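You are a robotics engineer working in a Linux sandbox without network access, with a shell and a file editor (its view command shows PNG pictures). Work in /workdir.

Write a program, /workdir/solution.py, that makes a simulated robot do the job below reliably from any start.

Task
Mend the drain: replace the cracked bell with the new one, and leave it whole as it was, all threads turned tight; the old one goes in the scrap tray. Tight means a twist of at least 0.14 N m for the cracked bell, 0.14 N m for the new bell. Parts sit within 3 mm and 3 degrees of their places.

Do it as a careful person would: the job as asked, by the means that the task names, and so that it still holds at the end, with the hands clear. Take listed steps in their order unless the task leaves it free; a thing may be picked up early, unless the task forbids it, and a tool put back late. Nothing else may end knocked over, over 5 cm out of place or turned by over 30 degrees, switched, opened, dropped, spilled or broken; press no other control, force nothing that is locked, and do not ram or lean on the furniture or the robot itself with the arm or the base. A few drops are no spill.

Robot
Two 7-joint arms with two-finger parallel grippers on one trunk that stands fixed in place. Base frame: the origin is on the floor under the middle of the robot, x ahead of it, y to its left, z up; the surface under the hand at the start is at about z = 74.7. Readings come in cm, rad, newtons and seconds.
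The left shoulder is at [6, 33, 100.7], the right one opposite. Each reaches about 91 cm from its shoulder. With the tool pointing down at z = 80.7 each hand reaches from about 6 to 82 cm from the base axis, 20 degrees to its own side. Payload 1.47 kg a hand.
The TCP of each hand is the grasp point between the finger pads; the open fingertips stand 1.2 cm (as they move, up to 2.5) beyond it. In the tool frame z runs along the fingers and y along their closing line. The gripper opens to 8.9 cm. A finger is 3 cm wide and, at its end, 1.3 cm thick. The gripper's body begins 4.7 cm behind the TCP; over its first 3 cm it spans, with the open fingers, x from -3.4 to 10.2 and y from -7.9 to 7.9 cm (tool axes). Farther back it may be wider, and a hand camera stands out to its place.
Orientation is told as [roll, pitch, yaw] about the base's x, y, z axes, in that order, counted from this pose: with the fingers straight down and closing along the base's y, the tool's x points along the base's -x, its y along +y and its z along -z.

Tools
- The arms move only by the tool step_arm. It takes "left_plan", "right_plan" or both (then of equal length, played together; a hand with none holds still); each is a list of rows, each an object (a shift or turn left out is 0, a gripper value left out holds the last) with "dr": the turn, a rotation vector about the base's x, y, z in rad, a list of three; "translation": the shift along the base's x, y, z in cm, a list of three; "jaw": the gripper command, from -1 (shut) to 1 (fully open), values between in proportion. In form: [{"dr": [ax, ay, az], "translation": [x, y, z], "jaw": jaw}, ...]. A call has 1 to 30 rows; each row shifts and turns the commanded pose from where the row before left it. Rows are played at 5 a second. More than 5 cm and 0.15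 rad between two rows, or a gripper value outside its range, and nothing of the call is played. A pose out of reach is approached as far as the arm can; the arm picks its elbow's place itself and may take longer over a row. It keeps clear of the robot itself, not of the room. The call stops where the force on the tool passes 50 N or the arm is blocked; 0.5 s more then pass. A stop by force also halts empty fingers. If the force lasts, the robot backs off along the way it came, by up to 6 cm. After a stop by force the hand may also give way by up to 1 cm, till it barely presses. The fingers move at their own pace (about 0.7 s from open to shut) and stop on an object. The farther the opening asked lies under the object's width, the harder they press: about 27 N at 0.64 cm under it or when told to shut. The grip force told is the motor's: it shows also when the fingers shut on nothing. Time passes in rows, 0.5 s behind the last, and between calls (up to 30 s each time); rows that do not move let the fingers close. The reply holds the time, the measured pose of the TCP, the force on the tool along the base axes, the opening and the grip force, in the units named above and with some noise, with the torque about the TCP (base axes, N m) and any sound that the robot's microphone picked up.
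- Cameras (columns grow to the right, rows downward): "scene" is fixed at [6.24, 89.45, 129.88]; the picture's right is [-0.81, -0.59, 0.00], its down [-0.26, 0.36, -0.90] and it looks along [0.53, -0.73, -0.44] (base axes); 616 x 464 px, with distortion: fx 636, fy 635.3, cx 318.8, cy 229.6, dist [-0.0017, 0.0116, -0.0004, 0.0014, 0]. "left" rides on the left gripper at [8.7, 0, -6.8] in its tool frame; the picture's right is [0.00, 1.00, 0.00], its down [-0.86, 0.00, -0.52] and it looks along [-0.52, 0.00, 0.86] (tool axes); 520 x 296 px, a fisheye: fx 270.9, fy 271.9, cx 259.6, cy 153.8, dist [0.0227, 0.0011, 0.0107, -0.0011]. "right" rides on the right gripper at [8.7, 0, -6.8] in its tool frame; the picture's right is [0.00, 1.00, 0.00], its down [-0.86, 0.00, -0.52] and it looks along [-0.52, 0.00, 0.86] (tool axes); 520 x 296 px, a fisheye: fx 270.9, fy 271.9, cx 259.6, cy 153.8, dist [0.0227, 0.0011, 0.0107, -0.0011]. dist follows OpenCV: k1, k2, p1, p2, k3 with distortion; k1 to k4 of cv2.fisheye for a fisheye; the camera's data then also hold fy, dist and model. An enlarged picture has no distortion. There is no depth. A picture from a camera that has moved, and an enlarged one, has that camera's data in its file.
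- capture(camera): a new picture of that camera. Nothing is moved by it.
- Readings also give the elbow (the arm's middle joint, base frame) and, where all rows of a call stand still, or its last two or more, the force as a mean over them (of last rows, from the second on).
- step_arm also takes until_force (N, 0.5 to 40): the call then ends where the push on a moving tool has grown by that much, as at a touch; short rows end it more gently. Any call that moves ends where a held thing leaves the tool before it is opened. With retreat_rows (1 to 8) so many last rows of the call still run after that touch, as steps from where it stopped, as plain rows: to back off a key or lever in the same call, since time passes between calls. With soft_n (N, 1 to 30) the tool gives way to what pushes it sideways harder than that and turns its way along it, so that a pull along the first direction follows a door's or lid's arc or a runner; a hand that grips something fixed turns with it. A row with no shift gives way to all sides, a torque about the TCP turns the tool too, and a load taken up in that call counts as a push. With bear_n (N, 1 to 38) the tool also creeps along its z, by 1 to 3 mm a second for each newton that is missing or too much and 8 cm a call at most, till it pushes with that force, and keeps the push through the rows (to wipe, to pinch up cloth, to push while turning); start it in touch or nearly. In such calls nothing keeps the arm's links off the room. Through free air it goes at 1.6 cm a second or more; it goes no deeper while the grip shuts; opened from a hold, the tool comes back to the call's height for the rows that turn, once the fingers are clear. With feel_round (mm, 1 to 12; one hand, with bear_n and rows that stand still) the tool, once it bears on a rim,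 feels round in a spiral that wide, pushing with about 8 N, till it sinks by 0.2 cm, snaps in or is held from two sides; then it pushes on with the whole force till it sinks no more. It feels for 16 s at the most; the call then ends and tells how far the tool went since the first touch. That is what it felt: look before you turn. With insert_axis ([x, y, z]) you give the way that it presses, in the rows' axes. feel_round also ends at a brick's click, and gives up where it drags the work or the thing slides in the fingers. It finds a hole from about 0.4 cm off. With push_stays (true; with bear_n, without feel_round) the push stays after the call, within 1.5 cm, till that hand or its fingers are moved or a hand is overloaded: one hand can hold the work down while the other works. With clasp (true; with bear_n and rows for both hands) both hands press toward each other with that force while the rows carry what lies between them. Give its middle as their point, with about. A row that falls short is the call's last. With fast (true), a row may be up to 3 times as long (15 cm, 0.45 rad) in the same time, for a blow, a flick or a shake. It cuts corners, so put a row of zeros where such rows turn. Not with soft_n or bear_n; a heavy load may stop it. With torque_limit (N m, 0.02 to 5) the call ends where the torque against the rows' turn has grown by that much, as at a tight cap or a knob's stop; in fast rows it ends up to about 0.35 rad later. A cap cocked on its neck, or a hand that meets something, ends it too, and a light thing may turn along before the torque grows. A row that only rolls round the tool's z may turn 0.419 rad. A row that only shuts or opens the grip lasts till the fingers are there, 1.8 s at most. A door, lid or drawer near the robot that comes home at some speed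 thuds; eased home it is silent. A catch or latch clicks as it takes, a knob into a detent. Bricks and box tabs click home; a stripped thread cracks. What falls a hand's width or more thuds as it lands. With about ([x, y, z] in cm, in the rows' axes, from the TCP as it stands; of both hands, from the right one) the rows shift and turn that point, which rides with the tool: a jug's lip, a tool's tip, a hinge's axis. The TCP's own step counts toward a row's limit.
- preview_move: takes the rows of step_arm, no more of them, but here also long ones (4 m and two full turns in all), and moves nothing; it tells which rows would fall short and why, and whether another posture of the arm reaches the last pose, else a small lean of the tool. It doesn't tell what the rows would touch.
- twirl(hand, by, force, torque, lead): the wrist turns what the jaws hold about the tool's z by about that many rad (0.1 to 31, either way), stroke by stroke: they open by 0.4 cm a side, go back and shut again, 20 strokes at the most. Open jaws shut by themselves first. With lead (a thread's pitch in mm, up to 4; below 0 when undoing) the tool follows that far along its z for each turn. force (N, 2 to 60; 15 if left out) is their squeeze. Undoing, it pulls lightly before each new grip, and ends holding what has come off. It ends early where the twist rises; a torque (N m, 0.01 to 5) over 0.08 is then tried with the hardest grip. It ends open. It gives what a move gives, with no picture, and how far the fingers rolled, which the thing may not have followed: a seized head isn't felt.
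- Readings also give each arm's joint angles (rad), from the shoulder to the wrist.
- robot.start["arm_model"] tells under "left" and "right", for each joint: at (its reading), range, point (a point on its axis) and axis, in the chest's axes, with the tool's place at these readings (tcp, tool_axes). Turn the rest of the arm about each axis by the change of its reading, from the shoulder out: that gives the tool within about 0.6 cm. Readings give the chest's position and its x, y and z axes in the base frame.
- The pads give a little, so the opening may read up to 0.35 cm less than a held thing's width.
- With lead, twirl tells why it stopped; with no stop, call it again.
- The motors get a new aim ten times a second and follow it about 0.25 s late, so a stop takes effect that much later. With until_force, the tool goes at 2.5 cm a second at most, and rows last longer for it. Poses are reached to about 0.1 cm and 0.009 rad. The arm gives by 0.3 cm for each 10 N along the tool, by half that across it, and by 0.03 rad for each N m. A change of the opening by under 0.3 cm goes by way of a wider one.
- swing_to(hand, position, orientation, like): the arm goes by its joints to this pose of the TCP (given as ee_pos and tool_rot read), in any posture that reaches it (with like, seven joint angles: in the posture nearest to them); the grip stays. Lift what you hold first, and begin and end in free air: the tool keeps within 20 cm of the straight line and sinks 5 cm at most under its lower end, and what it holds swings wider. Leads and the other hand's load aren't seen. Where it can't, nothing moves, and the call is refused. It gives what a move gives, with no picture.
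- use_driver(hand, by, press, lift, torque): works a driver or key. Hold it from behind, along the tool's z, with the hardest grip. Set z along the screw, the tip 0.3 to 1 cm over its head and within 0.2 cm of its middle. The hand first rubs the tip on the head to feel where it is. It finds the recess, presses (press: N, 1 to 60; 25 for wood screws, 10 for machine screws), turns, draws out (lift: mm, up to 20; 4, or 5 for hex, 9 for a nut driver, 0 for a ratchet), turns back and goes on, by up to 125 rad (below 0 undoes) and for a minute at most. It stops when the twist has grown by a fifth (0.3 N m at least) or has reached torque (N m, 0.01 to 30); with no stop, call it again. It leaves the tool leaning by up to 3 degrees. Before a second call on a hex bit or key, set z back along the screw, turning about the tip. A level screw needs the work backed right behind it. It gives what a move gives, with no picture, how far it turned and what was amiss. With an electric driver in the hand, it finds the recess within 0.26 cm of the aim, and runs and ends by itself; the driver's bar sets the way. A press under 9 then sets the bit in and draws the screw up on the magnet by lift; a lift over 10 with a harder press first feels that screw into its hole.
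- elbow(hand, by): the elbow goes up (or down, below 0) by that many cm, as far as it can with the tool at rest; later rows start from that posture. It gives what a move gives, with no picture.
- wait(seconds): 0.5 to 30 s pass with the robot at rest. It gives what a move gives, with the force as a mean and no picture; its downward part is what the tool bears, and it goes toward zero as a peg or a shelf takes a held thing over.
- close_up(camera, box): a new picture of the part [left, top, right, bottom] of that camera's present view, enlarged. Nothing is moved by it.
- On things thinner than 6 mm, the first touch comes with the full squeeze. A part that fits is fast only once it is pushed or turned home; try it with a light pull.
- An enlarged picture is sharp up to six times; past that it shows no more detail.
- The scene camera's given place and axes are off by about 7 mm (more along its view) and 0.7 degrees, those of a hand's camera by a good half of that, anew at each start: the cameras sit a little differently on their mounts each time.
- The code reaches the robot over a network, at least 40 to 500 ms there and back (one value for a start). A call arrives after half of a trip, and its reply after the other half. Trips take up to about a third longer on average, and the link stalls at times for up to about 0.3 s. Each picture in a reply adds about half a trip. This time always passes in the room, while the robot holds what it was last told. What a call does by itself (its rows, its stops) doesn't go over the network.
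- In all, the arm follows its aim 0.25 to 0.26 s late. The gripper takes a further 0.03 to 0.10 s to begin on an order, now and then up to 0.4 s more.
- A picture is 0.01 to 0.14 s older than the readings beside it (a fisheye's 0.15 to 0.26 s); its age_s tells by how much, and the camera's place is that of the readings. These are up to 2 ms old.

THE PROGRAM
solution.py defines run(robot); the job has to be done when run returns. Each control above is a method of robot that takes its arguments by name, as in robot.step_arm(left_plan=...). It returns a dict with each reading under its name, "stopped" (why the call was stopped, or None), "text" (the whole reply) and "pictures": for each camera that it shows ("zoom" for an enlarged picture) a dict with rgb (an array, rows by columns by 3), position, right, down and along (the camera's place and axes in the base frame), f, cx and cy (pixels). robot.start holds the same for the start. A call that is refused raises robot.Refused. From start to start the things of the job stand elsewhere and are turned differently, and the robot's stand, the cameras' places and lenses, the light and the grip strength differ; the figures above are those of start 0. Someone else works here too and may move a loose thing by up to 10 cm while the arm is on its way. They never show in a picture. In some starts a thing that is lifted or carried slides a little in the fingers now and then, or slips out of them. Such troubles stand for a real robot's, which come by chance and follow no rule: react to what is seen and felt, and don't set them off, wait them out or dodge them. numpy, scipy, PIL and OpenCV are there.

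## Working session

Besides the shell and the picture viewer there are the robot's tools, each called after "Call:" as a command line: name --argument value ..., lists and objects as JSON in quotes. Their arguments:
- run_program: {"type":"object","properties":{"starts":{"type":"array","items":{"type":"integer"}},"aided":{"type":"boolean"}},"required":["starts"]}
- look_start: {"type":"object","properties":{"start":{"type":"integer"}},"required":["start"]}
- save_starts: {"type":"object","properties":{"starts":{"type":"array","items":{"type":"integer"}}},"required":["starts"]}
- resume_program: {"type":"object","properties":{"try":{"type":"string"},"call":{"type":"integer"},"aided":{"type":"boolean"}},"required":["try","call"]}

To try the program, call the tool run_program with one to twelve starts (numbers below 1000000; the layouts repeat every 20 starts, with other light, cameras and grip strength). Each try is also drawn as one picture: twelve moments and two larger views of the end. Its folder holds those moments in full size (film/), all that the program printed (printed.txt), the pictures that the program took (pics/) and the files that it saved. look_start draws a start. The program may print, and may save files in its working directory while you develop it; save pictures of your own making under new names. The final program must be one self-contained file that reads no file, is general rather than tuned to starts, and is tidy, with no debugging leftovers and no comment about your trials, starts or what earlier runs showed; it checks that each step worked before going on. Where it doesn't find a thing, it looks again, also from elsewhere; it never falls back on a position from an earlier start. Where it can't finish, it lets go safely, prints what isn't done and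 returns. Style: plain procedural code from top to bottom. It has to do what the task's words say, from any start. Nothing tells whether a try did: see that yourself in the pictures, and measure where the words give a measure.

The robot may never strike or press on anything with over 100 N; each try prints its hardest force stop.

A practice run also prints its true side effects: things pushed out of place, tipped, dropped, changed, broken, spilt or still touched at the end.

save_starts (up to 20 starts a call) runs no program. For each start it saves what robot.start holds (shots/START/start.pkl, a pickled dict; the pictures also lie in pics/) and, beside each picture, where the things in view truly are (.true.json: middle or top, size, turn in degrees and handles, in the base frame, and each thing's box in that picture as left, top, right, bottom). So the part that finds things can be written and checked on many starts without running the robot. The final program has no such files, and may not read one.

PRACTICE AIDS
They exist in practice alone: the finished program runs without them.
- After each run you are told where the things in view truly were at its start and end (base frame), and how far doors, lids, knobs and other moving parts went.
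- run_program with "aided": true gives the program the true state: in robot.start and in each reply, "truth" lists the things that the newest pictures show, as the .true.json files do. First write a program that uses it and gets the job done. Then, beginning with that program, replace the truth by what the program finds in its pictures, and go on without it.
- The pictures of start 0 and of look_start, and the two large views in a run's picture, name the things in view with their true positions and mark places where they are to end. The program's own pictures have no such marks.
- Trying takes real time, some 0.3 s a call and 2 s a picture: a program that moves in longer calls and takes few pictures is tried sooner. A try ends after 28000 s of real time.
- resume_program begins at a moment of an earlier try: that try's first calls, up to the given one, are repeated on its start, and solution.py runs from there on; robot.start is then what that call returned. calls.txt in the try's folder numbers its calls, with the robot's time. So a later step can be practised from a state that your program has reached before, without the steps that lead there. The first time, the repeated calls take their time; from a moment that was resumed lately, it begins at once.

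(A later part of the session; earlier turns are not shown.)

```bash
cd /workdir; cat src/vision.py src/motion.py
```

```text
"""Mend the drain: take out cover and basket, swap the cracked bell for the new one, put all back.

Lengths are in cm, angles in rad. A part's pose is (foot, axis): the middle of its underside and the
unit vector from there towards its handle. The hand cameras find poses; the fingertips find heights.
"""
import cv2
import numpy as np
from scipy.optimize import least_squares
from scipy.spatial.transform import Rotation

UP = np.array([0.0, 0.0, 1.0])
TOOL_DOWN = np.diag([-1.0, 1.0, -1.0])
WOOD = np.array([146.0, 110.0, 76.0])     # pictures are balanced so that the table has this colour
RANDOM = np.random.default_rng(0)

# Round parts. An edge is (radius, height, kind, normal of the face before it, normal of the face after
# it), with normals as (outward, upward). Kinds: an "outline" counts only against the background, a
# "ridge" wherever one of its faces shows, a "groove" where both do. A patch is (colour, radius, height).
# "face" is the height at which the fingertips meet the part beside its handle, "width" the handle's,
# "step" the turn after which the part looks the same, and "wall" the heights at which its side is checked.
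# For a part whose edges can be "faint", the border of that colour counts as an edge too.
TOP, SIDE, UNDER = (0, 1), (1, 0), (0, -1)
BELL = dict(radius=3.6, middle=1.7, face=3.25, width=1.2, wall=(0.6, 1.2, 1.8, 2.4),
            edges=[(3.6, 0.0, "ridge", UNDER, SIDE), (3.6, 3.0, "ridge", SIDE, (1, 1)),
                   (3.3, 3.3, "ridge", (1, 1), TOP), (3.35, 0.0, "ridge", UNDER, UNDER)])
PARTS = {
    "rim": dict(radius=9.1, middle=0.0, patches=[("grey", 8.4, 0.0)],
                edges=[(9.1, 0.0, "ridge", SIDE, TOP), (7.75, 0.0, "ridge", TOP, (-1, 0))]),
    "cover": dict(radius=7.5, middle=0.3, face=0.35, width=2.4, step=np.pi / 6, faint="dark",
                  edges=[(7.5, 0.0, "outline", UNDER, SIDE), (7.5, 0.35, "outline", SIDE, TOP),
                         (1.15, 2.4, "ridge", TOP, TOP)],
                  patches=[("dark", 6.9, 0.35), ("dark", 4.8, 0.35), ("dark", 2.6, 0.35)]),
    "basket": dict(radius=7.0, middle=1.3, face=0.37, width=1.6, step=np.pi / 2,
                   edges=[(7.0, 2.2, "outline", (2.2, -1.3), SIDE), (7.0, 2.38, "outline", SIDE, TOP),
                          (6.2, 2.38, "ridge", TOP, TOP), (5.5, 0.25, "groove", (-2.1, 0.7), TOP),
                          (0.8, 2.6, "outline", SIDE, TOP)],
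                   patches=[("grey", 6.6, 2.38), ("grey", 4.0, 0.25), ("blue", 0.3, 2.5)]),
    "cracked bell": dict(BELL, faint="brown",
                         patches=[("brown", 3.1, 0.5), ("brown", 3.1, 2.8), ("brown", 1.6, 1.6), ("brown", 0.3, 4.2)]),
    "new bell": dict(BELL,
                     patches=[("light", 3.1, 0.5), ("light", 3.1, 2.8), ("light", 1.6, 1.6), ("grey", 0.3, 4.2)]),
}

READ = {}                                                   # the newest readings
TONE = {}                                                   # per camera: the table's raw colour
MOUNT = {"left": np.zeros(6), "right": np.zeros(6)}         # per camera: its shift and turn on the mount


# ---------------------------------------------------------------- geometry

def unit(v):
    return v / (np.linalg.norm(v, axis=-1, keepdims=True) + 1e-9)


def turn(vector):
    return Rotation.from_rotvec(vector).as_matrix()


def wrap(angle, period=2 * np.pi):
    return (angle + period / 2) % period - period / 2


def tilt_of(axis):
    return np.arccos(np.clip(axis[2], -1, 1))


def lean_to(axis):
    """The rotation vector that takes the vertical to this axis by the shortest way."""
    return unit(np.cross(UP, axis) + [1e-7, 0, 0]) * tilt_of(axis)


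def tool_pose(hand):
    return (np.array(READ[hand + "_ee_pos"], float),
            Rotation.from_euler("xyz", READ[hand + "_tool_rot"]).as_matrix() @ TOOL_DOWN)


# ---------------------------------------------------------------- pictures

def remounted(view, mount):
    """The view with its camera where this correction of the mount puts it."""
    return dict(view, eye=view["position"] + mount[:3] @ view["given"], axes=turn(mount[3:]) @ view["given"])


def project(view, points):
    q = (points - view["eye"]) @ view["axes"].T
    off = np.hypot(q[..., 0], q[..., 1]) + 1e-9
    angle = np.minimum(np.arctan2(off, q[..., 2]), 1.5)
    k, a2 = view["dist"], angle * angle
    scale = angle * (1 + a2 * (k[0] + a2 * (k[1] + a2 * (k[2] + a2 * k[3])))) / off
    return np.stack([view["cx"] + view["f"] * scale * q[..., 0], view["cy"] + view["fy"] * scale * q[..., 1]], -1)


def pixels(image, uv):
    """Nearest pixels; places outside the picture take its border."""
    return image[np.clip(uv[..., 1] + 0.5, 0, image.shape[0] - 1).astype(int),
                 np.clip(uv[..., 0] + 0.5, 0, image.shape[1] - 1).astype(int)]


def sample(image, uv):
    uv = uv.astype(np.float32)
    return cv2.remap(image, uv[..., 0], uv[..., 1], cv2.INTER_LINEAR, borderMode=cv2.BORDER_REPLICATE)


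def colour_ratios(rgb):
    log = np.log(cv2.GaussianBlur(rgb, (0, 0), 1.0) + 4)
    return log[..., 0] - log[..., 1], log[..., 1] - log[..., 2]


def colour_masks(rgb):
    red, yellow = colour_ratios(rgb)
    level = cv2.GaussianBlur(rgb, (0, 0), 1.0).mean(-1) / WOOD.mean()
    grey = (red < 0.16) & (red > -0.14) & (np.abs(yellow) < 0.17)
    blue = (red < -0.05) & (yellow < -0.1)
    return {"grey": grey, "blue": blue, "light": (grey | blue) & (level > 0.7),
            "dark": (np.abs(red) < 0.22) & (np.abs(yellow) < 0.27) & (level < 0.62),
            "brown": (yellow > 0.24) & (yellow - red > 0.125) & (red > 0.05), "red": (red > 0.55) & (yellow < 0.3),
            "wood": (np.abs(red - 0.3) < 0.13) & (np.abs(yellow - red - 0.06) < 0.11) & (level > 0.3)}


def make_view(hand, picture):
    """A hand camera's picture with its geometry, its colour classes and the pixels that no finger hides."""
    raw = picture["rgb"].astype(np.float32)
    if hand not in TONE:
        red, yellow = colour_ratios(raw)
        wood = (np.abs(red - 0.29) < 0.13) & (np.abs(yellow - 0.36) < 0.12) & (raw.mean(-1) > 50)
        TONE[hand] = np.median(raw[wood], axis=0) if wood.any() else WOOD
    rgb = (raw * WOOD / TONE[hand]).astype(np.float32)
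    rgb[raw.min(-1) > 245] = rgb[raw.min(-1) > 245].mean(-1, keepdims=True)
    u, _, vt = np.linalg.svd([picture["right"], picture["down"], picture["along"]])
    view = {key: np.array(picture[key], float) for key in ("position", "f", "fy", "cx", "cy", "dist")}
    view = remounted(dict(view, given=u @ vt, colours=colour_masks(rgb)), MOUNT[hand])
    lab = cv2.cvtColor(np.clip(rgb / 280, 0, 1), cv2.COLOR_RGB2Lab)
    view["lab"] = cv2.GaussianBlur(lab, (0, 0), 0.7) * np.float32([1, 1.5, 1.5])

    clear = np.zeros(raw.shape[:2], np.uint8)
    clear[3:-3, 3:-3] = 1
    tcp, axes = tool_pose(hand)
    half = READ[hand + "_grip_width"] / 2
    tip = 2.75 - 1.3 * (half / 4.45) ** 2.5
    for side in (-1, 1):
        for section in (((1.6, 1.15, tip), (1.6, 1.6, tip - 3.8)), ((1.6, 1.6, tip - 3.8), (1.8, 3.3, tip - 5.4))):
            corners = np.array([[x * wide, side * (half + y), z] for wide, thick, z in section
                                for x in (-1, 1) for y in (-0.15, thick)])
            hull = cv2.convexHull(project(view, tcp + corners @ axes.T).astype(np.int32))
            cv2.fillConvexPoly(clear, hull, 0)
    view["clear"] = clear > 0
    return view


def edge_distances(view):
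    """For eight directions across an edge: each pixel's distance from the nearest such edge."""
    if "distances" not in view:
        dx, dy = (cv2.Sobel(view["lab"], cv2.CV_32F, *order) for order in ((1, 0), (0, 1)))
        across = 0.5 * np.arctan2(2 * (dx * dy).sum(-1), (dx * dx - dy * dy).sum(-1))
        size = 10 * np.sqrt((dx * dx + dy * dy).sum(-1))
        edges = cv2.Canny((size * np.cos(across)).astype(np.int16), (size * np.sin(across)).astype(np.int16),
                          90, 180, L2gradient=True) > 0
        view["distances"] = np.stack([
            cv2.distanceTransform((~(edges & (np.abs(wrap(across - k * np.pi / 8, np.pi)) < 0.38))).astype(np.uint8),
                                  cv2.DIST_L2, 3) for k in range(8)], -1)
    return view["distances"]


# ---------------------------------------------------------------- finding parts

def edge_points(name, foot, axis, view, spacing):
    """Points along the edges of a part in n poses: places, pixels, normals in the picture, and which show."""
    part = PARTS[name]
    height = ((view["eye"] - foot) * axis).sum(-1, keepdims=True)
    aside = view["eye"] - foot - height * axis
    away = np.linalg.norm(aside, axis=-1, keepdims=True)
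    u = unit(aside)[:, None]
    v = np.cross(axis[:, None], u)
    places, tangents, shown = [], [], []
    for r, h, kind, *normals in part["edges"]:
        angle = np.linspace(0, 2 * np.pi, int(2 * np.pi * np.sqrt(r * part["radius"]) / (spacing * part["radius"])),
                            endpoint=False)
        cos, sin = np.cos(angle)[:, None], np.sin(angle)[:, None]
        one, two = (out * (away * cos.T - r) + up * (height - h) > 0 for out, up in normals)
        places.append(h * axis[:, None] + r * (cos * u + sin * v))
        tangents.append(cos * v - sin * u)
        shown.append({"outline": one ^ two, "ridge": one | two, "groove": one & two}[kind])
    cos = np.minimum(part["radius"] / away, 1)[:, None]
    for h in part.get("wall", ()):
        for side in (-1, 1):
            places.append(h * axis[:, None] + part["radius"] * (cos * u + side * np.sqrt(1 - cos * cos) * v))
            tangents.append(axis[:, None])
            shown.append(cos[:, 0] < 0.9)
    places = foot[:, None] + np.concatenate(places, 1)
    uv = project(view, places)
    along = unit(project(view, places + 0.02 * np.concatenate(tangents, 1)) - uv)
    return places, uv, along[..., ::-1] * [1, -1], np.concatenate(shown, 1)


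def colour_match(name, foot, axis, views):
    """For n poses: how far the pictures have the part's colours where it would be, 0 to 1."""
    u = unit(np.cross(axis, [0.83, 0.55, 0.09]))[:, None]
    angle = np.arange(8)[:, None] * np.pi / 4
    ring = np.cos(angle) * u + np.sin(angle) * np.cross(axis[:, None], u)
    shares = []
    for colour, r, h in PARTS[name]["patches"]:
        hits, count = 0.5, 1.5
        for view in views:
            uv = project(view, (foot + h * axis)[:, None] + r * ring)
            clear = pixels(view["clear"], uv)
            hits = hits + (pixels(view["colours"][colour], uv) & clear).sum(1)
            count = count + clear.sum(1)
        shares.append(hits / count)
    return np.exp(np.mean(np.log(shares), axis=0))


def edge_match(name, foot, axis, views, slack):
    """For n poses: how near the pictures have edges to the part's, within about slack cm, 0 to 1."""
    total = 0
    for view in views:
        _, uv, normals, shown = edge_points(name, foot, axis, view, 0.26)
        direction = np.round(np.arctan2(normals[..., 1], normals[..., 0]) * 8 / np.pi).astype(int) % 8
        distance = np.take_along_axis(pixels(edge_distances(view), uv), direction[..., None], -1)[..., 0]
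        width = 1 + slack * view["f"] / np.linalg.norm(foot - view["eye"], axis=-1, keepdims=True)
        near = np.where(pixels(view["clear"], uv), 1 / (1 + (distance / width) ** 2), 0.35)
        total = total + (near * shown).sum(1) / (shown.sum(1) + 1)
    return total / len(views)


def visible_edge_points(name, pose, view):
    """The edge points that nothing hides: places, pixels and normals. Also how many face the camera at all."""
    places, uv, normals, facing = (a[0] for a in edge_points(name, pose[0][None], pose[1][None], view, 0.06))
    shown = facing & pixels(view["clear"], uv + 2 * normals) & pixels(view["clear"], uv - 2 * normals)
    return places[shown], uv[shown], normals[shown], facing.sum()


def measure_edges(name, pose, view, reach):
    """The strongest edge within reach pixels of each visible edge point: places, pixels and normals."""
    places, uv, normals, _ = visible_edge_points(name, pose, view)
    if len(places) == 0:
        return places, uv, normals
    steps = np.arange(-reach - 1.5, reach + 1.6, 0.5)
    profile = sample(view["lab"], uv[:, None] + steps[:, None] * normals[:, None])
    slope, steps = np.linalg.norm(profile[:, 4:] - profile[:, :-4], axis=-1), steps[3:-3]
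    before, here, after = slope[:, :-2], slope[:, 1:-1], slope[:, 2:]
    peaks = np.sqrt(here) * ((here >= before) & (here > after) & (here > 2.5)) / (1 + (steps / reach) ** 2)
    best, found = peaks.argmax(1), peaks.max(1) > 0
    before, here, after = (a[np.arange(len(best)), best] for a in (before, here, after))
    miss = steps[best] + 0.25 * (before - after) / np.minimum(before - 2 * here + after, -1e-6)
    return places[found], (uv + miss[:, None] * normals)[found], normals[found]


def refine(name, pose, views, firm):
    """Fit the pose to the edges in the pictures; firm holds the axis as it is."""
    for reach in (4, 2.5, 1.5):
        foot, axis = pose
        edges = [measure_edges(name, pose, view, reach) for view in views]
        across = turn(lean_to(axis))[:, :2]

        def misfit(x):
            spin = turn(across @ x[3:] / 5)
            rows = [((project(view, (places - foot) @ spin.T + foot + x[:3]) - uv) * normals).sum(1)
                    for view, (places, uv, normals) in zip(views, edges)]
            return np.concatenate(rows + [x[:3] * 0.5, x[3:] * (1000 if firm else 0.5)])

        x = least_squares(misfit, np.zeros(5), loss="cauchy", f_scale=0.6, max_nfev=12).x
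        pose = foot + x[:3], axis if firm else turn(across @ x[3:] / 5) @ axis
    return pose


def pose_score(name, pose, views):
    """How well the pictures bear a pose out, 0 to 1: by its colours, and by edges that run where its own do."""
    hits, count = 0, 10
    for view in views:
        _, uv, normals, facing = visible_edge_points(name, pose, view)
        count += max(len(uv), 0.6 * facing)
        if len(uv):
            steps = np.stack([normals, normals[:, ::-1] * [1, -1]])
            across, along = np.linalg.norm(sample(view["lab"], uv + steps) - sample(view["lab"], uv - steps), axis=-1)
            plain = across > 3 * along + 1.5
            if "faint" in PARTS[name]:
                own = view["colours"][PARTS[name]["faint"]]
                plain |= (pixels(own, uv + 2.5 * normals) != pixels(own, uv - 2.5 * normals)) & (across > 1.5 * along)
            hits += plain.sum()
    return hits / count * np.sqrt(colour_match(name, pose[0][None], pose[1][None], views)[0])


def search(name, views, middle, spread, axis=UP, sway=0.0):
    """The part's best pose with its middle within spread of this one and its axis within sway of this one.

    Random poses climb towards a better match, and the worse ones drop out. Gives the pose and a score.
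    """
    lift = PARTS[name]["middle"]
    low, high = np.subtract(middle, spread), np.add(middle, spread)
    count = int(np.clip(np.prod(2 * np.add(spread, [0.5] * 3)) * (3 + 12 * sway), 1000, 120000))
    centres = RANDOM.uniform(low, high, (count, 3))
    cos, around = RANDOM.uniform(np.cos(sway), 1, count), RANDOM.uniform(0, 2 * np.pi, count)
    sin = np.sqrt(1 - cos * cos)
    axes = np.stack([sin * np.cos(around), sin * np.sin(around), cos], -1) @ turn(lean_to(axis)).T
    keep = np.argsort(-colour_match(name, centres - lift * axes, axes, views))[:4000]
    centres, axes = centres[keep], axes[keep]

    slack = min(0.6, 0.4 * np.max(spread))
    for survivors in (200, 140, 100, 70, 50, 35, 25, 18, 12, 8, 6, 4):
        feet = centres - lift * axes
        score = edge_match(name, feet, axes, views, slack) * np.sqrt(colour_match(name, feet, axes, views))
        score[axes @ axis < np.cos(sway) - 1e-6] = 0
        if survivors == 200:
            keep = np.argsort(-score)[:survivors]
        else:
            families = score.reshape(-1, 14)
            keep = (np.arange(len(families)) * 14 + families.argmax(1))[np.argsort(-families.max(1))[:survivors]]
        stride = np.tile(np.r_[0, np.linspace(0.3, 1.3, 13)], len(keep))[:, None] * slack
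        best = list(zip(feet[keep], axes[keep]))
        centres, axes = np.repeat(centres[keep], 14, 0), np.repeat(axes[keep], 14, 0)
        rays = unit(centres - views[0]["eye"]) * RANDOM.normal(size=(len(centres), 1))
        centres = np.clip(centres + stride * (RANDOM.normal(size=centres.shape) + 1.5 * rays), low, high)
        axes = unit(axes + stride * RANDOM.normal(size=axes.shape) * min(sway, 1.5 / PARTS[name]["radius"]))
        slack *= 0.83

    poses = [refine(name, pose, views, sway == 0) for pose in best[:3] + [(middle - lift * axis, axis)]]
    return max(((pose, pose_score(name, pose, views)) for pose in poses), key=lambda found: found[1])


def calibrate(hand, views, guess):
    """Find how the camera sits on its mount from several views of the rim. Gives the rim's middle, or None."""
    found = [search("rim", [view], guess, [1.8, 1.8, 1.3]) for view in views]
    views, poses = [v for v, (_, s) in zip(views, found) if s > 0.45], [pose for pose, s in found if s > 0.45]
    if len(views) < 3:
        return None
    x = np.r_[MOUNT[hand], np.median([pose[0] for pose in poses], axis=0)]
    for _ in range(3):
        edges = [measure_edges("rim", pose, view, 1.5) for pose, view in zip(poses, views)]

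        def misfit(y):
            rows = [((project(remounted(view, y[:6]), places - pose[0] + y[6:]) - uv) * normals).sum(1)
                    for view, pose, (places, uv, normals) in zip(views, poses, edges)]
            return np.concatenate(rows + [y[:3] * 2, y[3:6] * 80])

        fit = least_squares(misfit, x, loss="soft_l1", f_scale=0.3, x_scale=[1, 1, 1, 0.05, 0.05, 0.05, 1, 1, 1])
        x = fit.x
        views, poses = [remounted(view, x[:6]) for view in views], [(x[6:], UP)] * len(views)
    if np.median(np.abs(fit.fun)) > 0.6:
        return None
    MOUNT[hand] = x[:6]
    return x[6:]


def plane_points(pose, height, x, y):
    """Points at this height over the part's foot, in axes that lean with the part."""
    foot, axis = pose
    return foot + np.stack(np.broadcast_arrays(x, y, height), -1) @ turn(lean_to(axis)).T


def bar_direction(pose, views):
    """The yaw of a bell's bar, and how plainly a bar shows there."""
    yaws = np.radians(np.arange(0, 180, 1.5))[:, None, None]
    x, y = np.linspace(-1.9, 1.9, 20)[:, None], np.linspace(-1.1, 1.1, 23)
    points = plane_points(pose, 4.6, x * np.cos(yaws) - y * np.sin(yaws), x * np.sin(yaws) + y * np.cos(yaws))
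    score = 0
    for view in views:
        light = sample(view["lab"][..., 0], project(view, points).reshape(len(yaws), -1, 2)).reshape(points.shape[:3])
        score = score + np.abs(np.diff(light.mean(1))).sum(1) - np.abs(np.diff(light, axis=1)).sum(1).mean(1)
    return yaws[score.argmax(), 0, 0], (score.max() - np.median(score)) / len(views)


def pattern_yaw(name, pose, view, expected):
    """The yaw of the cover's slots or of the basket's rows of holes that is nearest to the expected one."""
    if name == "cover":
        angle, radius = np.radians(np.arange(0, 360, 0.5)), np.linspace(4.0, 6.0, 12)[:, None]
        uv = project(view, plane_points(pose, 0.35, radius * np.cos(angle), radius * np.sin(angle)))
        change = np.sqrt(np.linalg.norm(np.gradient(sample(view["lab"], uv), axis=1), axis=-1))
        clear = pixels(view["clear"], uv)
        wave = ((change - change[clear].mean()) * clear * np.exp(12j * angle)).sum()
    else:
        x, y = np.meshgrid(*[np.arange(-5, 5, 0.05)] * 2, indexing="ij")
        uv = project(view, plane_points(pose, 0.25, x, y))
        light = np.log(sample(view["lab"][..., 0], uv) + 3)
        floor = pixels(view["clear"], uv) & (np.abs(np.hypot(x, y) - 3.3) < 1.9)
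        spectrum = np.abs(np.fft.fft2((light - cv2.GaussianBlur(light, (0, 0), 8)) * floor, (512, 512)))
        fx, fy = np.meshgrid(*[np.fft.fftfreq(512)] * 2, indexing="ij")
        wave = (spectrum ** 6 * np.exp(4j * np.arctan2(fy, fx))).sum()
    step = PARTS[name]["step"]
    return expected + wrap(np.angle(wave) * step / (2 * np.pi) - expected, step)


def plan_view(views, colour, middle, half, cell):
    """A square of the level plane through middle: its points, where a view has this colour, where any view sees it."""
    steps = np.arange(-half, half + cell / 2, cell)
    points = plane_points((middle, UP), 0.0, steps[:, None], steps)
    has, seen = False, False
    for view in views:
        uv = project(view, points)
        clear = pixels(view["clear"], uv)
        has, seen = has | (pixels(view["colours"][colour], uv) & clear), seen | clear
    return points, has, seen


def match_tray(views, middle):
    """The red tray's middle in the level plane around this point, and how well it matches, up to 1."""
    points, red, seen = plan_view(views, "red", middle, 34, 0.5)
    evidence = np.where(red, 1.0, np.where(seen, -1.0, 0.0)).astype(np.float32)
    x, y = np.meshgrid(*[np.arange(-12, 12.1, 0.5)] * 2, indexing="ij")
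    best = (-1.0, None)
    for yaw in np.radians(np.arange(0, 180, 10)):
        along, across = x * np.cos(yaw) + y * np.sin(yaw), y * np.cos(yaw) - x * np.sin(yaw)
        beyond = np.maximum(np.abs(along) - 7.4, np.abs(across) - 6.4)
        inside, around = beyond < 0, (beyond > 0.5) & (beyond < 2.5)
        match = cv2.filter2D(evidence, -1, (0.7 * inside / inside.sum() - 0.3 * around / around.sum()),
                             borderType=cv2.BORDER_CONSTANT)
        if match.max() > best[0]:
            best = (match.max(), points[np.unravel_index(match.argmax(), match.shape)])
    return best[1], best[0]


# ---------------------------------------------------------------- moving

YAW = {"left": 0.0, "right": 0.0}                           # each wrist's turn, counted on past half a turn


def note(reply):
    READ.update({key: value for key, value in reply.items() if key.startswith(("left_", "right_"))})
    return reply


def tool_axes(yaw, axis=UP):
    """The tool's axes when it is turned by yaw and its fingers point against this axis."""
    return turn(lean_to(axis)) @ turn(yaw * UP) @ TOOL_DOWN


def attitude(hand):
    """The tool's present yaw and axis."""
    axes = tool_pose(hand)[1]
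    level = turn(-lean_to(-axes[:, 2])) @ axes @ TOOL_DOWN
    YAW[hand] += wrap(np.arctan2(level[1, 0], level[0, 0]) - YAW[hand])
    return YAW[hand], -axes[:, 2]


def jaw(opening):
    return float(np.clip(opening / 4.45 - 1, -1, 1))


def move(robot, hand, position=None, yaw=None, axis=None, stride=3.0, swing=0.14, opening=None, **limits):
    """Go straight to a pose; what is left out stays. Gives why the arm stopped early, or None."""
    start, (yaw0, axis0) = tool_pose(hand)[0], attitude(hand)
    shift = np.zeros(3) if position is None else np.subtract(position, start)
    roll = 0.0 if yaw is None else yaw - yaw0
    bend = np.zeros(3) if axis is None else lean_to(axis) - lean_to(axis0)
    count = int(np.ceil(max(1, np.linalg.norm(shift) / stride, (abs(roll) + np.linalg.norm(bend)) / swing)))
    frames = [turn(lean_to(axis0) + share * bend) @ turn((yaw0 + share * roll) * UP)
              for share in np.linspace(0, 1, count + 1)]
    rows = [{"translation": (shift / count).tolist(), "dr": Rotation.from_matrix(b @ a.T).as_rotvec().tolist()}
            for a, b in zip(frames, frames[1:])]
    if opening is not None:
        rows[0]["jaw"] = jaw(opening)
    for first in range(0, count, 30):
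        YAW[hand] += roll * min(30, count - first) / count / 2
        stopped = note(robot.step_arm(**{hand + "_plan": rows[first:first + 30]}, **limits))["stopped"]
        attitude(hand)
        if stopped:
            return stopped
    return None


def set_fingers(robot, hand, opening):
    note(robot.step_arm(**{hand + "_plan": [{"jaw": jaw(opening)}]}))
    return READ[hand + "_grip_width"]


def look(robot, hand):
    """A picture from the hand's camera, once the arm has come to rest."""
    note(robot.wait(seconds=0.5))
    return make_view(hand, note(robot.capture(camera=hand))["pictures"][hand])
```

```bash
cd /workdir; sed -n 1,330p src/job.py
```

```text
# ---------------------------------------------------------------- getting about

SIDE_OF = {"left": 1, "right": -1}
WRIST = {"left": (-0.9, 4.3), "right": (-4.8, 0.3)}         # yaws that each wrist reaches with ease
FINGERTIP = 2.42                                            # from the TCP, with the fingers nearly shut
STAND_HEIGHT = 12.85                                        # from the table to the top of the drain's rim
STAND_WIDTH = 20.5
STAND_REACH = 14.0                                          # from the drain's axis, with its brackets
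SEAT_DEPTH = {"cover": 0.85, "basket": 3.65, "cracked bell": 8.55, "new bell": 8.55}
THREAD_TURN, THREAD_RISE = np.pi / 2, 0.3
TWIST = 0.3                                                 # N m, well over the 0.14 that counts as tight
GOOD, SURE = 0.5, 0.72                                      # scores of a part: the least believed, and beyond doubt
PLAIN_BAR = 28                                              # the least plainness of a bar that is believed
TUMBLED = 1.1                                               # the tilt past which a bell is not taken by its bar
MOST_LEAN = 1.15                                            # how far a hand at the table leans with its camera up
TRIES = 8

DRAIN = {}                                                  # per hand: the rim's middle as its camera sees it
LAST = {}                                                   # per thing: where it was last seen or let go
TURNED = {}                                                 # per part: its yaw when last seen
HOME = {}                                                   # per part: its yaw and touch height in the whole drain


def flat_distance(a, b):
    return np.hypot(a[0] - b[0], a[1] - b[1])


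def at_height(place, z):
    return np.array([place[0], place[1], z])


def seat(hand, name):
    return DRAIN[hand] - SEAT_DEPTH[name] * UP


def table_height(hand):
    return DRAIN[hand][2] - STAND_HEIGHT


def make_room(robot, hand, place):
    """Send the other hand out to its own side if it is near the place where this one is going."""
    other = "right" if hand == "left" else "left"
    here = tool_pose(other)[0]
    if (here[1] - place[1]) * SIDE_OF[other] < 28:
        high = max(here[2], DRAIN[hand][2] + 17)
        move(robot, other, at_height(here, high))
        move(robot, other, [DRAIN[hand][0] - 8, place[1] + 33 * SIDE_OF[other], high], 0.0, UP)


def travel(robot, hand, position, yaw, axis=UP, opening=None, **limits):
    """Take the empty hand to a pose, over everything on the table. Tells whether it arrived."""
    make_room(robot, hand, position)
    here, high = tool_pose(hand)[0], DRAIN[hand][2] + 9
    if flat_distance(here, position) > 3 or abs(yaw - attitude(hand)[0]) > 0.4 or axis @ attitude(hand)[1] < 0.97:
        if here[2] < high - 0.5 and move(robot, hand, at_height(here, high)):
            return False
        if position[2] < high and move(robot, hand, at_height(position, high), yaw, axis, opening=opening):
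            return False
    if move(robot, hand, position, yaw, axis, opening=opening, **limits):
        return False
    tcp, axes = tool_pose(hand)
    return np.linalg.norm(tcp - position) < 1 and np.abs(axes - tool_axes(yaw, axis)).max() < 0.06


def look_at(robot, hand, place, back=5.0, aside=0.0, height=13.0, yaw=0.0):
    """A picture of a place from this height over the rim, with the hand drawn back towards its camera."""
    shift = turn(yaw * UP) @ [-back, aside * SIDE_OF[hand], 0]
    travel(robot, hand, at_height(place + shift, DRAIN[hand][2] + height), yaw)
    return look(robot, hand)


def back_off(robot, hand, opening=None):
    """Open the fingers, if asked to, and draw the hand straight back."""
    if opening is not None:
        set_fingers(robot, hand, opening)
    move(robot, hand, tool_pose(hand)[0] + 7 * attitude(hand)[1], stride=2.0)


# ---------------------------------------------------------------- looking for things

def find_drain(robot):
    """The rough place of the rim's middle, from the dark cover in it, or None."""
    tcp = tool_pose("left")[0]
    view = make_view("left", robot.start["pictures"]["left"])
    for shift in ((-8, -6, 0), (6, 0, 0), (0, 15, 0), None):
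        (foot, _), score = search("cover", [view], view["eye"] + [16, 0, -29], [24, 40, 8])
        if score > GOOD:
            (rim, _), score = search("rim", [view], foot + 0.5 * UP, [1.5, 1.5, 1.8])
            if score > GOOD:
                return rim
        if shift is not None:
            move(robot, "left", tcp + shift)
            view = look(robot, "left")
    return None


def survey_drain(robot, hand, guess):
    """Look at the rim from five poses to learn its place and the camera's. Tells whether that worked."""
    side = SIDE_OF[hand]
    DRAIN[hand] = guess
    for lower in (0, 2):
        views = []
        for shift, yaw, axis in (((3, 9, 15), 0, UP), ((0, 7, 14), np.pi / 2, (0, 0.4, 1)),
                                 ((-4, 0, 16), 0, (-0.4, 0, 1)), ((0, 0, 17), 0, UP), ((0, 0, 10), 0, UP)):
            travel(robot, hand, guess + np.multiply(shift, [1, side, 1]) - lower * UP, yaw * side,
                   unit(np.multiply(axis, [1.0, side, 1])), opening=4.2)
            views.append(look(robot, hand))
        rim = calibrate(hand, views, guess)
        if rim is not None:
            DRAIN[hand] = rim
            return True
    return False


def settled(hand, name, pose):
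    """The pose without its noise: level if it is nearly so, and in the seat if that hides the part's edges."""
    (foot, axis), home = pose, seat(hand, name)
    if name == "cover" and flat_distance(foot, home) < 0.7 and abs(foot[2] - home[2]) < 1.4 and tilt_of(axis) < 0.07:
        return home, UP
    return (foot, UP) if tilt_of(axis) < 0.04 else pose


def believable(hand, name, pose, views):
    """Whether the part can lie so: not inside the stand, and a bell with a bar only at its top."""
    foot, axis = pose
    x, y, z = foot + PARTS[name]["middle"] * axis - DRAIN[hand]
    lowest = PARTS[name]["middle"] - SEAT_DEPTH[name] - 0.5 + 0.8 * max(np.hypot(x, y) - 1, 0)
    if max(abs(x), abs(y)) < STAND_WIDTH / 2 and z < min(lowest, -1) or z < -STAND_HEIGHT - 0.5:
        return False
    facing = np.mean([unit(view["eye"] - foot) @ axis for view in views])
    if "bell" not in name or abs(facing) < 0.65:
        return True
    near_end = pose if facing > 0 else (foot + 3.3 * axis, -axis)
    return (bar_direction(near_end, views)[1] > PLAIN_BAR) == (facing > 0)


def best_pose(hand, name, views, near):
    """The part's likeliest pose and its score: level on the table, in its seat or, given two views, any way at all."""
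    lift, table = PARTS[name]["middle"], table_height(hand)
    found = [search(name, views, at_height(near, table + lift), [22, 26, 0.5]),
             search(name, views, seat(hand, name) + lift * UP, [1.0, 1.0, 0.6])]
    if len(views) > 1:
        for middle, spread in ((DRAIN[hand] - UP, [10, 10, 6]), (at_height(near, table + 4.5), [18, 20, 3.5])):
            (foot, axis), _ = search(name, views, middle, spread, sway=np.pi if "bell" in name else 1.7)
            for end in (1, -1) if "bell" in name else (1,):
                pose, score = search(name, views, foot + lift * axis, [2.5] * 3, end * axis, 0.7)
                found.append((pose, score - 0.03))
    scores = [score if believable(hand, name, pose, views) else 0.0 for pose, score in found]
    return settled(hand, name, found[np.argmax(scores)][0]), max(scores)


def find(robot, hand, name, unsure):
    """The part's pose and the pictures that show it, or None. It is sought where it was last, then all round.

    A part that should be standing level is believed from one picture; any other needs two that aim at it.
    """
    drain, side = DRAIN[hand], SIDE_OF[hand]
    best, least = None, GOOD
    places = [LAST[name]] + [drain + [x, y * side, 0] for x, y in ((-4, 20), (0, 0), (-4, 40), (14, 20))]
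    for _ in range(7):
        near = places.pop(0)
        views = [look_at(robot, hand, near)]
        if not unsure:
            pose, score = best_pose(hand, name, views, near)
            if score > GOOD:
                return pose, views
            unsure = True
        views.append(look_at(robot, hand, near, 9, 9 if (near - drain)[1] * side > -5 else -9, 16))
        pose, score = best_pose(hand, name, views, near)
        if flat_distance(pose[0], near) > 12:
            if score > least and flat_distance(pose[0], drain) < 48:
                places.insert(0, pose[0])
        elif score > least:
            best, least = (pose, views), score + 0.1        # a find farther afield has to be clearly better
        if least > SURE or not places:
            break
    return best


def find_tray(robot, hand, near):
    """The middle of the tray's floor, or None. It is sought near this place, then to both sides of it."""
    for aside in (0, 14, -14, -40):
        view = look_at(robot, hand, near, 8, aside, 17)
        middle, score = match_tray([view], at_height(tool_pose(hand)[0] + [8, 0, 0], table_height(hand) + 2))
        if score > 0.45:
            return at_height(middle, table_height(hand) + 0.4)
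    return None


def free_spots(robot, hand, radii, leaving=None):
    """Bare table on this hand's side for one or two round parts, counting as bare the place that a part is leaving."""
    drain, table = DRAIN[hand], table_height(hand)
    middle = at_height(drain + [-4, 24 * SIDE_OF[hand], 0], table)
    views = [look_at(robot, hand, middle, back, 0, 20) for back in (13, 2)]
    points, wood, _ = plan_view(views, "wood", middle, 26, 0.5)
    wood = cv2.medianBlur(wood.astype(np.uint8), 3)
    if leaving is not None:
        wood[np.linalg.norm((points - leaving)[..., :2], axis=-1) < 5] = 1
    wood[np.linalg.norm((points - drain)[..., :2], axis=-1) < STAND_REACH] = 0
    room = cv2.distanceTransform(np.pad(wood, 1), cv2.DIST_L2, 5)[1:-1:2, 1:-1:2].ravel() * 0.5
    points = points[::2, ::2].reshape(-1, 3)
    roomy = (room > min(radii) - 2) & ((points - drain)[:, 1] * SIDE_OF[hand] > 8)
    if not roomy.any():
        return None
    points, room = points[roomy], room[roomy]
    cost = 0.04 * np.linalg.norm(points - drain, axis=-1)
    if len(radii) == 1:
        return [points[np.argmax(np.minimum(room - radii[0], 4) - cost)]]
    between = np.linalg.norm(points[:, None] - points, axis=-1) - sum(radii)
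    margin = np.minimum(np.minimum(between, 3), np.minimum((room - radii[0])[:, None], room - radii[1]))
    worth = margin - 0.5 * (cost[:, None] + cost) + 0.02 * (points[:, None, 0] - points[:, 0])
    return [points[index] for index in np.unravel_index(worth.argmax(), worth.shape)]


# ---------------------------------------------------------------- handling parts

def crowding(hand, tcp, axes):
    """How deep the gripper's body and the wrist would reach into the table or the stand, with a margin."""
    sections = ((-4.7, (-3.5, 3.5), 6.5), (-6.5, (7, 10.5), 3.5), (-14, (-5.5, 5.5), 4), (-22, (-6, 6), 4))
    body = np.array([[x, y, z] for z, xs, wide in sections for x in xs for y in (-wide, 0, wide)])
    points = tcp + body @ axes.T - DRAIN[hand]
    in_stand = np.minimum(13 - np.abs(points[:, :2]).max(1), 1.5 - points[:, 2])
    return np.maximum(np.maximum(in_stand, 2 - STAND_HEIGHT - points[:, 2]), 0).sum()


def choose_yaw(hand, tcp, axis, yaw, step, liked):
    """Of this yaw and those whole steps from it, one that leaves the hand room, its camera up, near the liked one."""
    yaws = [y for y in yaw + step * np.arange(-30, 30) if WRIST[hand][0] <= y <= WRIST[hand][1]]
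    return min(yaws, key=lambda y: crowding(hand, tcp, tool_axes(y, axis)) + 0.3 * abs(y - liked)
               - 8 * np.sin(tilt_of(axis)) * tool_axes(y, axis)[2, 0])


def feel(robot, hand, shift):
    """Go slowly by this shift till something is touched. Gives the TCP there, or None."""
    if move(robot, hand, tool_pose(hand)[0] + shift, stride=0.3, until_force=3):
        return tool_pose(hand)[0]
    return None


def in_socket(hand, name, pose):
    return "bell" in name and np.linalg.norm(pose[0] - seat(hand, name)) < 1 and tilt_of(pose[1]) < 0.15


def grip_handle(robot, hand, name, pose, views):
    """Take the part by its handle, checking on the way that it is still there. Gives the hold, or None."""
    part = PARTS[name]
    opening, reach = part["width"] + 2.2, part["face"] + FINGERTIP
    liked = (0.6 if hand == "left" else -2.9) if in_socket(hand, name, pose) else SIDE_OF[hand] * 1.0
    for gap, least, drift, limits in ((6.0, 0.4, 1.2, {}), (1.3, 0.3, 0.5, {"until_force": 5})):
        foot, axis = pose
        if "bell" in name:
            TURNED[name] = bar_direction(pose, views)[0]
            liked = yaw = choose_yaw(hand, foot + reach * axis, axis, TURNED[name], np.pi, liked)
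        else:
            yaw = choose_yaw(hand, foot + reach * axis, axis, 0.0, np.pi / 6, 0.0)
        if not travel(robot, hand, foot + (reach + gap) * axis, yaw, axis, opening, **limits):
            back_off(robot, hand)
            return None
        views = [look(robot, hand)]
        pose, score = search(name, views, foot + part["middle"] * axis, [1.0] * 3, axis, 0.15 if tilt_of(axis) else 0.0)
        pose = settled(hand, name, pose)
        if score < least or np.linalg.norm(pose[0] - foot) > drift:
            back_off(robot, hand)
            return None
        if "bell" not in name:
            TURNED[name] = pattern_yaw(name, pose, views[0], TURNED.get(name, 0.0))

    foot, axis = pose
    level = tilt_of(axis) < 0.1                             # a leaning part is not pressed, lest it slide
    move(robot, hand, foot + (reach + 1.1) * axis, axis=axis, stride=1.0)
    touch = feel(robot, hand, -(2.1 if level else 0.8) * axis)
    if touch is None and level or touch is not None and (touch - foot) @ axis > reach + 0.8:
        back_off(robot, hand)
        return None
    if touch is not None:
        move(robot, hand, touch + 0.25 * axis)
        foot = foot + ((touch - foot) @ axis - reach) * axis
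        HOME.setdefault(name, {"yaw": TURNED[name], "touch": touch[2]})
    if abs(set_fingers(robot, hand, 0) - part["width"]) > 0.4:
        back_off(robot, hand, opening)
        return None
    tcp, axes = tool_pose(hand)
    return {"name": name, "by_handle": True, "width": READ[hand + "_grip_width"],
            "foot": (foot - tcp) @ axes * [1, 0, 1], "axis": axis @ axes, "yaw": TURNED[name] - attitude(hand)[0]}


def across_body(hand, pose):
    """A grip across a bell's width, ready to tip it from its head onto its side, or from there onto its foot."""
    foot, axis = pose
    tcp, tilt = foot + 1.7 * axis + 0.4 * UP, tilt_of(axis)
    facing = np.mean(WRIST[hand]) + wrap(np.arctan2(-axis[1], -axis[0]) - np.mean(WRIST[hand]))
    on_end = np.sin(tilt) < 0.14
    yaw = choose_yaw(hand, tcp, UP, facing, 0.3 if on_end else np.pi, facing)
    tip = tilt - np.pi / 2 if tilt > 1.9 else min(tilt, MOST_LEAN)
    if np.cos(yaw - facing) < 0 and not on_end:             # from this side the bell can only be turned round
        tip = 0.0
    lean = turn(yaw * UP) @ turn([0, -max(tip - MOST_LEAN, 0), 0]) @ UP
    return {"tcp": tcp, "yaw": yaw, "axis": lean, "opening": 8.9, "widths": (6.5, 7.9), "tip": min(tip, MOST_LEAN),
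            "foot": np.array([0, 0, 4.0])}


def over_lip(hand, pose):
    """A grip on the wall of a bell that lies open end up, where its lip is high and far from the drain's rim."""
    foot, axis = pose
    angle = np.arange(24) * np.pi / 12
    outward = max(plane_points((np.zeros(3), axis), 0.0, np.cos(angle), np.sin(angle)),
                  key=lambda way: abs(flat_distance(foot + 5 * way, DRAIN[hand]) - PARTS["rim"]["radius"]) + 2 * way[2])
    lean = unit(UP - axis)
    tcp = foot + 0.8 * axis + 3.35 * outward + (FINGERTIP - 0.8) * lean
    level = turn(-lean_to(lean)) @ outward
    yaw = choose_yaw(hand, tcp, lean, np.arctan2(-level[0], level[1]), np.pi, YAW[hand])
    return {"tcp": tcp, "yaw": yaw, "axis": lean, "opening": 2.6, "widths": (0.12, 1.2), "tip": 0.0,
            "foot": np.array([0, -3.4 * np.sign(outward @ tool_axes(yaw, lean)[:, 1]), 5.6])}


def grip_body(robot, hand, name, pose):
    """Take a bell whose bar is out of reach. Gives the hold, or None.

    The hold's "tip" tells how far a turn of the hand, camera upward, can bring the bell towards upright.
    """
    grip = across_body(hand, pose)
    hemmed_in = (flat_distance(pose[0], DRAIN[hand]) < STAND_WIDTH / 2
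                 or crowding(hand, grip["tcp"], tool_axes(grip["yaw"], grip["axis"])) > 3)
    plan = over_lip if hemmed_in and tilt_of(pose[1]) > 2.0 else across_body
    grip = plan(hand, pose)
    if not travel(robot, hand, grip["tcp"] + 8 * grip["axis"], grip["yaw"], grip["axis"], grip["opening"]):
        return None
    pose, score = search(name, [look(robot, hand)], pose[0] + PARTS[name]["middle"] * pose[1], [1.0] * 3, pose[1], 0.25)
```

```bash
cd /workdir; sed -n 331,640p src/job.py
```

```text
    grip = plan(hand, pose)
    if score < 0.4 or not travel(robot, hand, grip["tcp"] + 6 * grip["axis"], grip["yaw"], grip["axis"]):
        return None
    move(robot, hand, grip["tcp"], stride=0.4, until_force=4)
    short = np.linalg.norm(tool_pose(hand)[0] - grip["tcp"])
    if short > 1.2 or not grip["widths"][0] < set_fingers(robot, hand, 0) < grip["widths"][1]:
        back_off(robot, hand, grip["opening"])
        return None
    return {"name": name, "by_handle": False, "width": READ[hand + "_grip_width"], "foot": grip["foot"], "axis": -UP,
            "yaw": 0.0, "tip": grip["tip"]}


def unscrew(robot, hand):
    """Undo the held bell and draw it off its thread. Tells whether it came free."""
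    undone = YAW[hand] + THREAD_TURN + 0.12
    move(robot, hand, tool_pose(hand)[0] + THREAD_RISE * UP, undone, swing=0.1, torque_limit=0.7)
    free = tool_pose(hand)[0] + 1.5 * UP
    return any(not move(robot, hand, free, stride=0.4, until_force=6) for _ in range(2))


def handle_in_reach(hand, name, pose, views):
    """Whether the hand can get at the part's handle as the part lies."""
    foot, axis = pose
    if "bell" not in name:
        return tilt_of(axis) < 1.6
    tcp = foot + (PARTS[name]["face"] + FINGERTIP) * axis
    yaw = choose_yaw(hand, tcp, axis, bar_direction(pose, views)[0], np.pi, 0.0)
    cramped = flat_distance(foot, DRAIN[hand]) > STAND_WIDTH / 2 and crowding(hand, tcp, tool_axes(yaw, axis)) > 3.5
    return tilt_of(axis) < TUMBLED and not cramped


def take(robot, hand, name, pose, views):
    """Grip the part as it lies, and free it if it is a bell on the thread. Gives the hold, or None."""
    if not handle_in_reach(hand, name, pose, views):
        return grip_body(robot, hand, name, pose) if "bell" in name else None
    hold = grip_handle(robot, hand, name, pose, views)
    if hold is not None and in_socket(hand, name, pose) and not unscrew(robot, hand):
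        let_go(robot, hand)
        return None
    return hold


def held_pose(hand, hold):
    tcp, axes = tool_pose(hand)
    return tcp + axes @ hold["foot"], axes @ hold["axis"]


def still_held(hand, hold):
    """Whether the fingers are as far apart as when they took the part. Also keeps track of where it is."""
    held = abs(READ[hand + "_grip_width"] - hold["width"]) < min(0.35, 0.7 * hold["width"])
    if held:
        LAST[hold["name"]] = held_pose(hand, hold)[0]
        TURNED[hold["name"]] = attitude(hand)[0] + hold["yaw"]
    else:
        LAST[hold["name"]] = tool_pose(hand)[0]
    return held


def measure_hold(robot, hand, hold):
    """See how the part sits in the fingers now. Tells whether it is still held."""
    name, view = hold["name"], look(robot, hand)
    if not still_held(hand, hold) or not hold["by_handle"]:
        return still_held(hand, hold)
    foot, axis = held_pose(hand, hold)
    pose, score = search(name, [view], foot + PARTS[name]["middle"] * axis, [0.9, 0.9, 0.9], axis, 0.15)
    if score > GOOD - 0.1:
        tcp, axes = tool_pose(hand)
        hold.update(foot=(pose[0] - tcp) @ axes, axis=pose[1] @ axes)
        if "bell" not in name:
            hold["yaw"] = pattern_yaw(name, pose, view, TURNED[name]) - attitude(hand)[0]
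    return True


def bring(robot, hand, hold, foot, yaw, **options):
    """Move the held part, level, till its foot is at this place. Tells whether it got there, still held."""
    axis = turn(-lean_to(tool_axes(yaw) @ hold["axis"])) @ UP
    stopped = move(robot, hand, foot - tool_axes(yaw, axis) @ hold["foot"], yaw, axis, **options)
    return still_held(hand, hold) and not stopped


def carry(robot, hand, hold, place, yaw):
    """Lift the part clear of the stand and take it over this place. Tells whether it is there, still held."""
    foot, axis = held_pose(hand, hold)
    high = DRAIN[hand][2] + 2.0
    rise = max(high + PARTS[hold["name"]]["radius"] * np.sin(tilt_of(axis)) - foot[2], 2.0)
    make_room(robot, hand, place)
    stopped = move(robot, hand, tool_pose(hand)[0] + rise * UP, stride=2.0)
    if not still_held(hand, hold) or stopped or not measure_hold(robot, hand, hold):
        return False
    if tilt_of(axis) > 0.1 and not bring(robot, hand, hold, held_pose(hand, hold)[0], YAW[hand]):
        return False
    return bring(robot, hand, hold, at_height(place, high), yaw, stride=2.5)


def lower(robot, hand, hold, place, yaw):
    """Lower the held part onto this place till it rests. Gives how much too high it rests, or None if it is lost.

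    Without a yaw for the hand, the part is turned as it was in the whole drain.
    """
    for gap in (4.0, 1.2, 0.7, 0.7, 0.7):
        turned = HOME[hold["name"]]["yaw"] - hold["yaw"] if yaw is None else yaw
        foot = held_pose(hand, hold)[0]
        if foot[2] > place[2] + gap + 0.3 or gap < 1 and flat_distance(foot, place) > 0.08:
            options = {"stride": 2.0} if gap > 2 else {"stride": 0.5, "until_force": 4}
            if not bring(robot, hand, hold, place + gap * UP, turned, **options):
                break
        if gap > 1 and not measure_hold(robot, hand, hold):
            return None
    else:
        feel(robot, hand, -3.0 * UP)
    return held_pose(hand, hold)[0][2] - place[2] if still_held(hand, hold) else None


def let_go(robot, hand, resting=True):
    """Leave the hand empty and clear. A part that is held and not yet resting is first lowered till it does."""
    if not resting and READ[hand + "_grip_width"] > 0.15:
        feel(robot, hand, -20 * UP)
    back_off(robot, hand, READ[hand + "_grip_width"] + 2.2)


# ---------------------------------------------------------------- the steps

def set_aside(robot, hand, names):
    """Take the first of these parts out and lay it on the table, leaving room there for the next."""
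    name, unsure = names[0], False
    for _ in range(TRIES):
        found, unsure = find(robot, hand, name, unsure), True
        if found is None:
            continue
        LAST[name], axis = found[0]
        clear = flat_distance(LAST[name], DRAIN[hand]) > STAND_WIDTH / 2 + PARTS[name]["radius"] - 0.25
        if clear and LAST[name][2] < table_height(hand) + 2 and tilt_of(axis) < 0.25:
            return True
        spots = free_spots(robot, hand, [PARTS[each]["radius"] for each in names])
        hold = take(robot, hand, name, *found) if spots else None
        if hold is not None:
            laid = carry(robot, hand, hold, spots[0], 0.0) and lower(robot, hand, hold, spots[0], 0.0) is not None
            let_go(robot, hand, resting=laid)
            unsure = not laid
    return False


def scrap_old_bell(robot, hand):
    """Unscrew the cracked bell and lay it in the tray. If it only fell there, it is taken up and laid down."""
    name, unsure, in_tray, laid = "cracked bell", False, False, False
    level = table_height(hand) + 2
    for _ in range(TRIES):
        found, unsure = find(robot, hand, name, unsure), True
        if found is None:
            continue
        LAST[name] = found[0][0] + PARTS[name]["middle"] * found[0][1]
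        middle, score = match_tray(found[1], at_height(LAST[name], level))
        in_tray = score > 0.25 and flat_distance(LAST[name], middle) < 4.5 and LAST[name][2] < level + 2.6
        if in_tray and laid:
            break
        hold = take(robot, hand, name, *found)
        if hold is None:
            continue
        in_tray = laid = False
        if not carry(robot, hand, hold, LAST["tray"] - [7, 0, 0], 0.0):
            let_go(robot, hand, resting=False)
            continue
        middle, score = match_tray([look(robot, hand)], at_height(LAST["tray"], level))
        if score > 0.25:
            LAST["tray"] = at_height(middle, LAST["tray"][2])
        laid = (bring(robot, hand, hold, at_height(LAST["tray"], DRAIN[hand][2] + 2), 0.0)
                and lower(robot, hand, hold, LAST["tray"], 0.0) is not None)
        let_go(robot, hand, resting=laid)
        unsure = not (laid and hold["by_handle"])
    return in_tray


def twist(robot, hand):
    """The wrist's torque about the vertical, as a mean of a few readings."""
    return np.mean([note(robot.wait(seconds=0.5))[hand + "_ft_torque"][2] for _ in range(2)])


def tighten(robot, hand, hold):
    """Press the held bell on and turn it to its stop. Tells whether it went down its thread and holds the twist."""
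    start, top, idle = YAW[hand], tool_pose(hand)[0][2], twist(robot, hand)
    about = (held_pose(hand, hold)[0] - tool_pose(hand)[0]).tolist()
    if not move(robot, hand, yaw=start - THREAD_TURN - 1.2, swing=0.07, bear_n=4, torque_limit=TWIST, about=about):
        return False
    for _ in range(24):
        move(robot, hand, yaw=YAW[hand] - 0.005)
        if twist(robot, hand) - idle > TWIST:
            return start - YAW[hand] > THREAD_TURN - 0.15 and top - tool_pose(hand)[0][2] > THREAD_RISE / 3
    return False


def tip_towards_upright(robot, hand, hold, spot):
    """Lay a bell that is held by its body on the table, tipped as far towards upright as the hand can."""
    yaw = SIDE_OF[hand] * np.pi / 2
    arrived = carry(robot, hand, hold, spot, yaw)
    for key in ("axis", "foot"):
        hold[key] = turn([0, -hold["tip"], 0]) @ hold[key]
    arrived = (arrived and bring(robot, hand, hold, spot + 10 * UP, yaw)
               and lower(robot, hand, hold, spot, yaw) is not None)
    let_go(robot, hand, resting=arrived)


def fit_new_bell(robot, hand):
    """Set the new bell on the thread and turn it tight."""
    name, unsure, spots = "new bell", False, None
    home = seat(hand, name)
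    start = choose_yaw(hand, home + 6 * UP, UP, HOME["cracked bell"]["yaw"] + THREAD_TURN, np.pi, 0.0)
    for _ in range(2 * TRIES):
        found, unsure = find(robot, hand, name, unsure), True
        if found is None:
            continue
        LAST[name] = found[0][0]
        if spots is None and not handle_in_reach(hand, name, *found):
            spots = free_spots(robot, hand, [9.0], LAST[name]) or [at_height(LAST[name], table_height(hand))]
        hold = take(robot, hand, name, *found)
        if hold is None:
            continue
        if not hold["by_handle"]:
            tip_towards_upright(robot, hand, hold, spots[0])
            continue
        carried = carry(robot, hand, hold, home, start)
        excess = lower(robot, hand, hold, home + THREAD_RISE * UP, start) if carried else None
        tight = excess is not None and excess < 0.6 and tighten(robot, hand, hold)
        let_go(robot, hand, resting=excess is not None)
        if tight:
            pose, score = search(name, [look(robot, hand)], home + PARTS[name]["middle"] * UP, [1.0] * 3, UP, 0.15)
            if score > 0.4 and flat_distance(pose[0], home) < 0.3 and abs(pose[0][2] - home[2]) < 0.4:
                return True
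    return False


def put_back(robot, hand, name):
    """Lay the basket or the cover in its seat, turned as it was."""
    unsure, was = False, HOME[name]
    home = at_height(DRAIN[hand], was["touch"] - FINGERTIP - PARTS[name]["face"])
    for _ in range(TRIES):
        found, unsure = find(robot, hand, name, unsure), True
        if found is None:
            continue
        LAST[name] = found[0][0]
        hold = take(robot, hand, name, *found)
        if hold is None:
            continue
        if not carry(robot, hand, hold, home, was["yaw"] - hold["yaw"]) or lower(robot, hand, hold, home, None) is None:
            let_go(robot, hand, resting=False)
            continue
        set_fingers(robot, hand, hold["width"] + 2.2)
        touch = feel(robot, hand, -1.8 * UP)
        back_off(robot, hand)
        view = look(robot, hand)
        pose, score = search(name, [view], home + PARTS[name]["middle"] * UP, [0.6, 0.6, 0.6])
        pose = settled(hand, name, pose)
        TURNED[name] = pattern_yaw(name, pose, view, TURNED[name])
        if (touch is not None and abs(touch[2] - was["touch"]) < 0.15 and score > 0.4
                and flat_distance(pose[0], home) < 0.18 and abs(TURNED[name] - was["yaw"]) < np.radians(2)):
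            return True
        unsure = score < 0.4
    return False


def mend(robot, steps):
    """Do the steps in their order and strike each off the list. Gives what stopped the work, or None."""
    guess = find_drain(robot)
    if guess is None or not survey_drain(robot, "left", guess):
        return "the drain was not found"
    for name in ("cover", "basket", "cracked bell"):
        LAST[name] = seat("left", name)
    for names in (["cover", "basket"], ["basket"]):
        if not set_aside(robot, "left", names):
            return f"the {names[0]} could not be laid aside"
        steps.remove(f"take out the {names[0]}")

    DRAIN["right"] = DRAIN["left"]
    LAST["new bell"] = DRAIN["right"] + [-6, -23, 0]
    LAST["tray"] = find_tray(robot, "right", LAST["new bell"])
    if LAST["tray"] is None:
        return "the scrap tray was not found"
    if not survey_drain(robot, "right", DRAIN["left"]):
        return "the right camera did not find the drain"
    if not scrap_old_bell(robot, "right"):
        return "the cracked bell could not be brought to the tray"
    steps.remove("put the cracked bell in the tray")
    if not fit_new_bell(robot, "right"):
        return "the new bell could not be turned tight on its thread"
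    steps.remove("fit the new bell")

    for name in ("basket", "cover"):
        if not put_back(robot, "left", name):
            return f"the {name} could not be seated as it was"
        steps.remove(f"put back the {name}")
    return None


def run(robot):
    note(robot.start)
    steps = ["take out the cover", "take out the basket", "put the cracked bell in the tray", "fit the new bell",
             "put back the basket", "put back the cover"]
    try:
        trouble = mend(robot, steps)
    except robot.Refused as refusal:
        trouble = f"the robot refused a call ({refusal})"
    for hand in DRAIN:
        if READ[hand + "_grasp_force"] > 5:
            let_go(robot, hand, resting=False)
        here = tool_pose(hand)[0]
        move(robot, hand, at_height(here, max(here[2], DRAIN[hand][2] + 17)))
    if trouble:
        print(f"Stopped: {trouble}. Not done: {', '.join(steps)}.")
    else:
        print("The drain is mended.")
```

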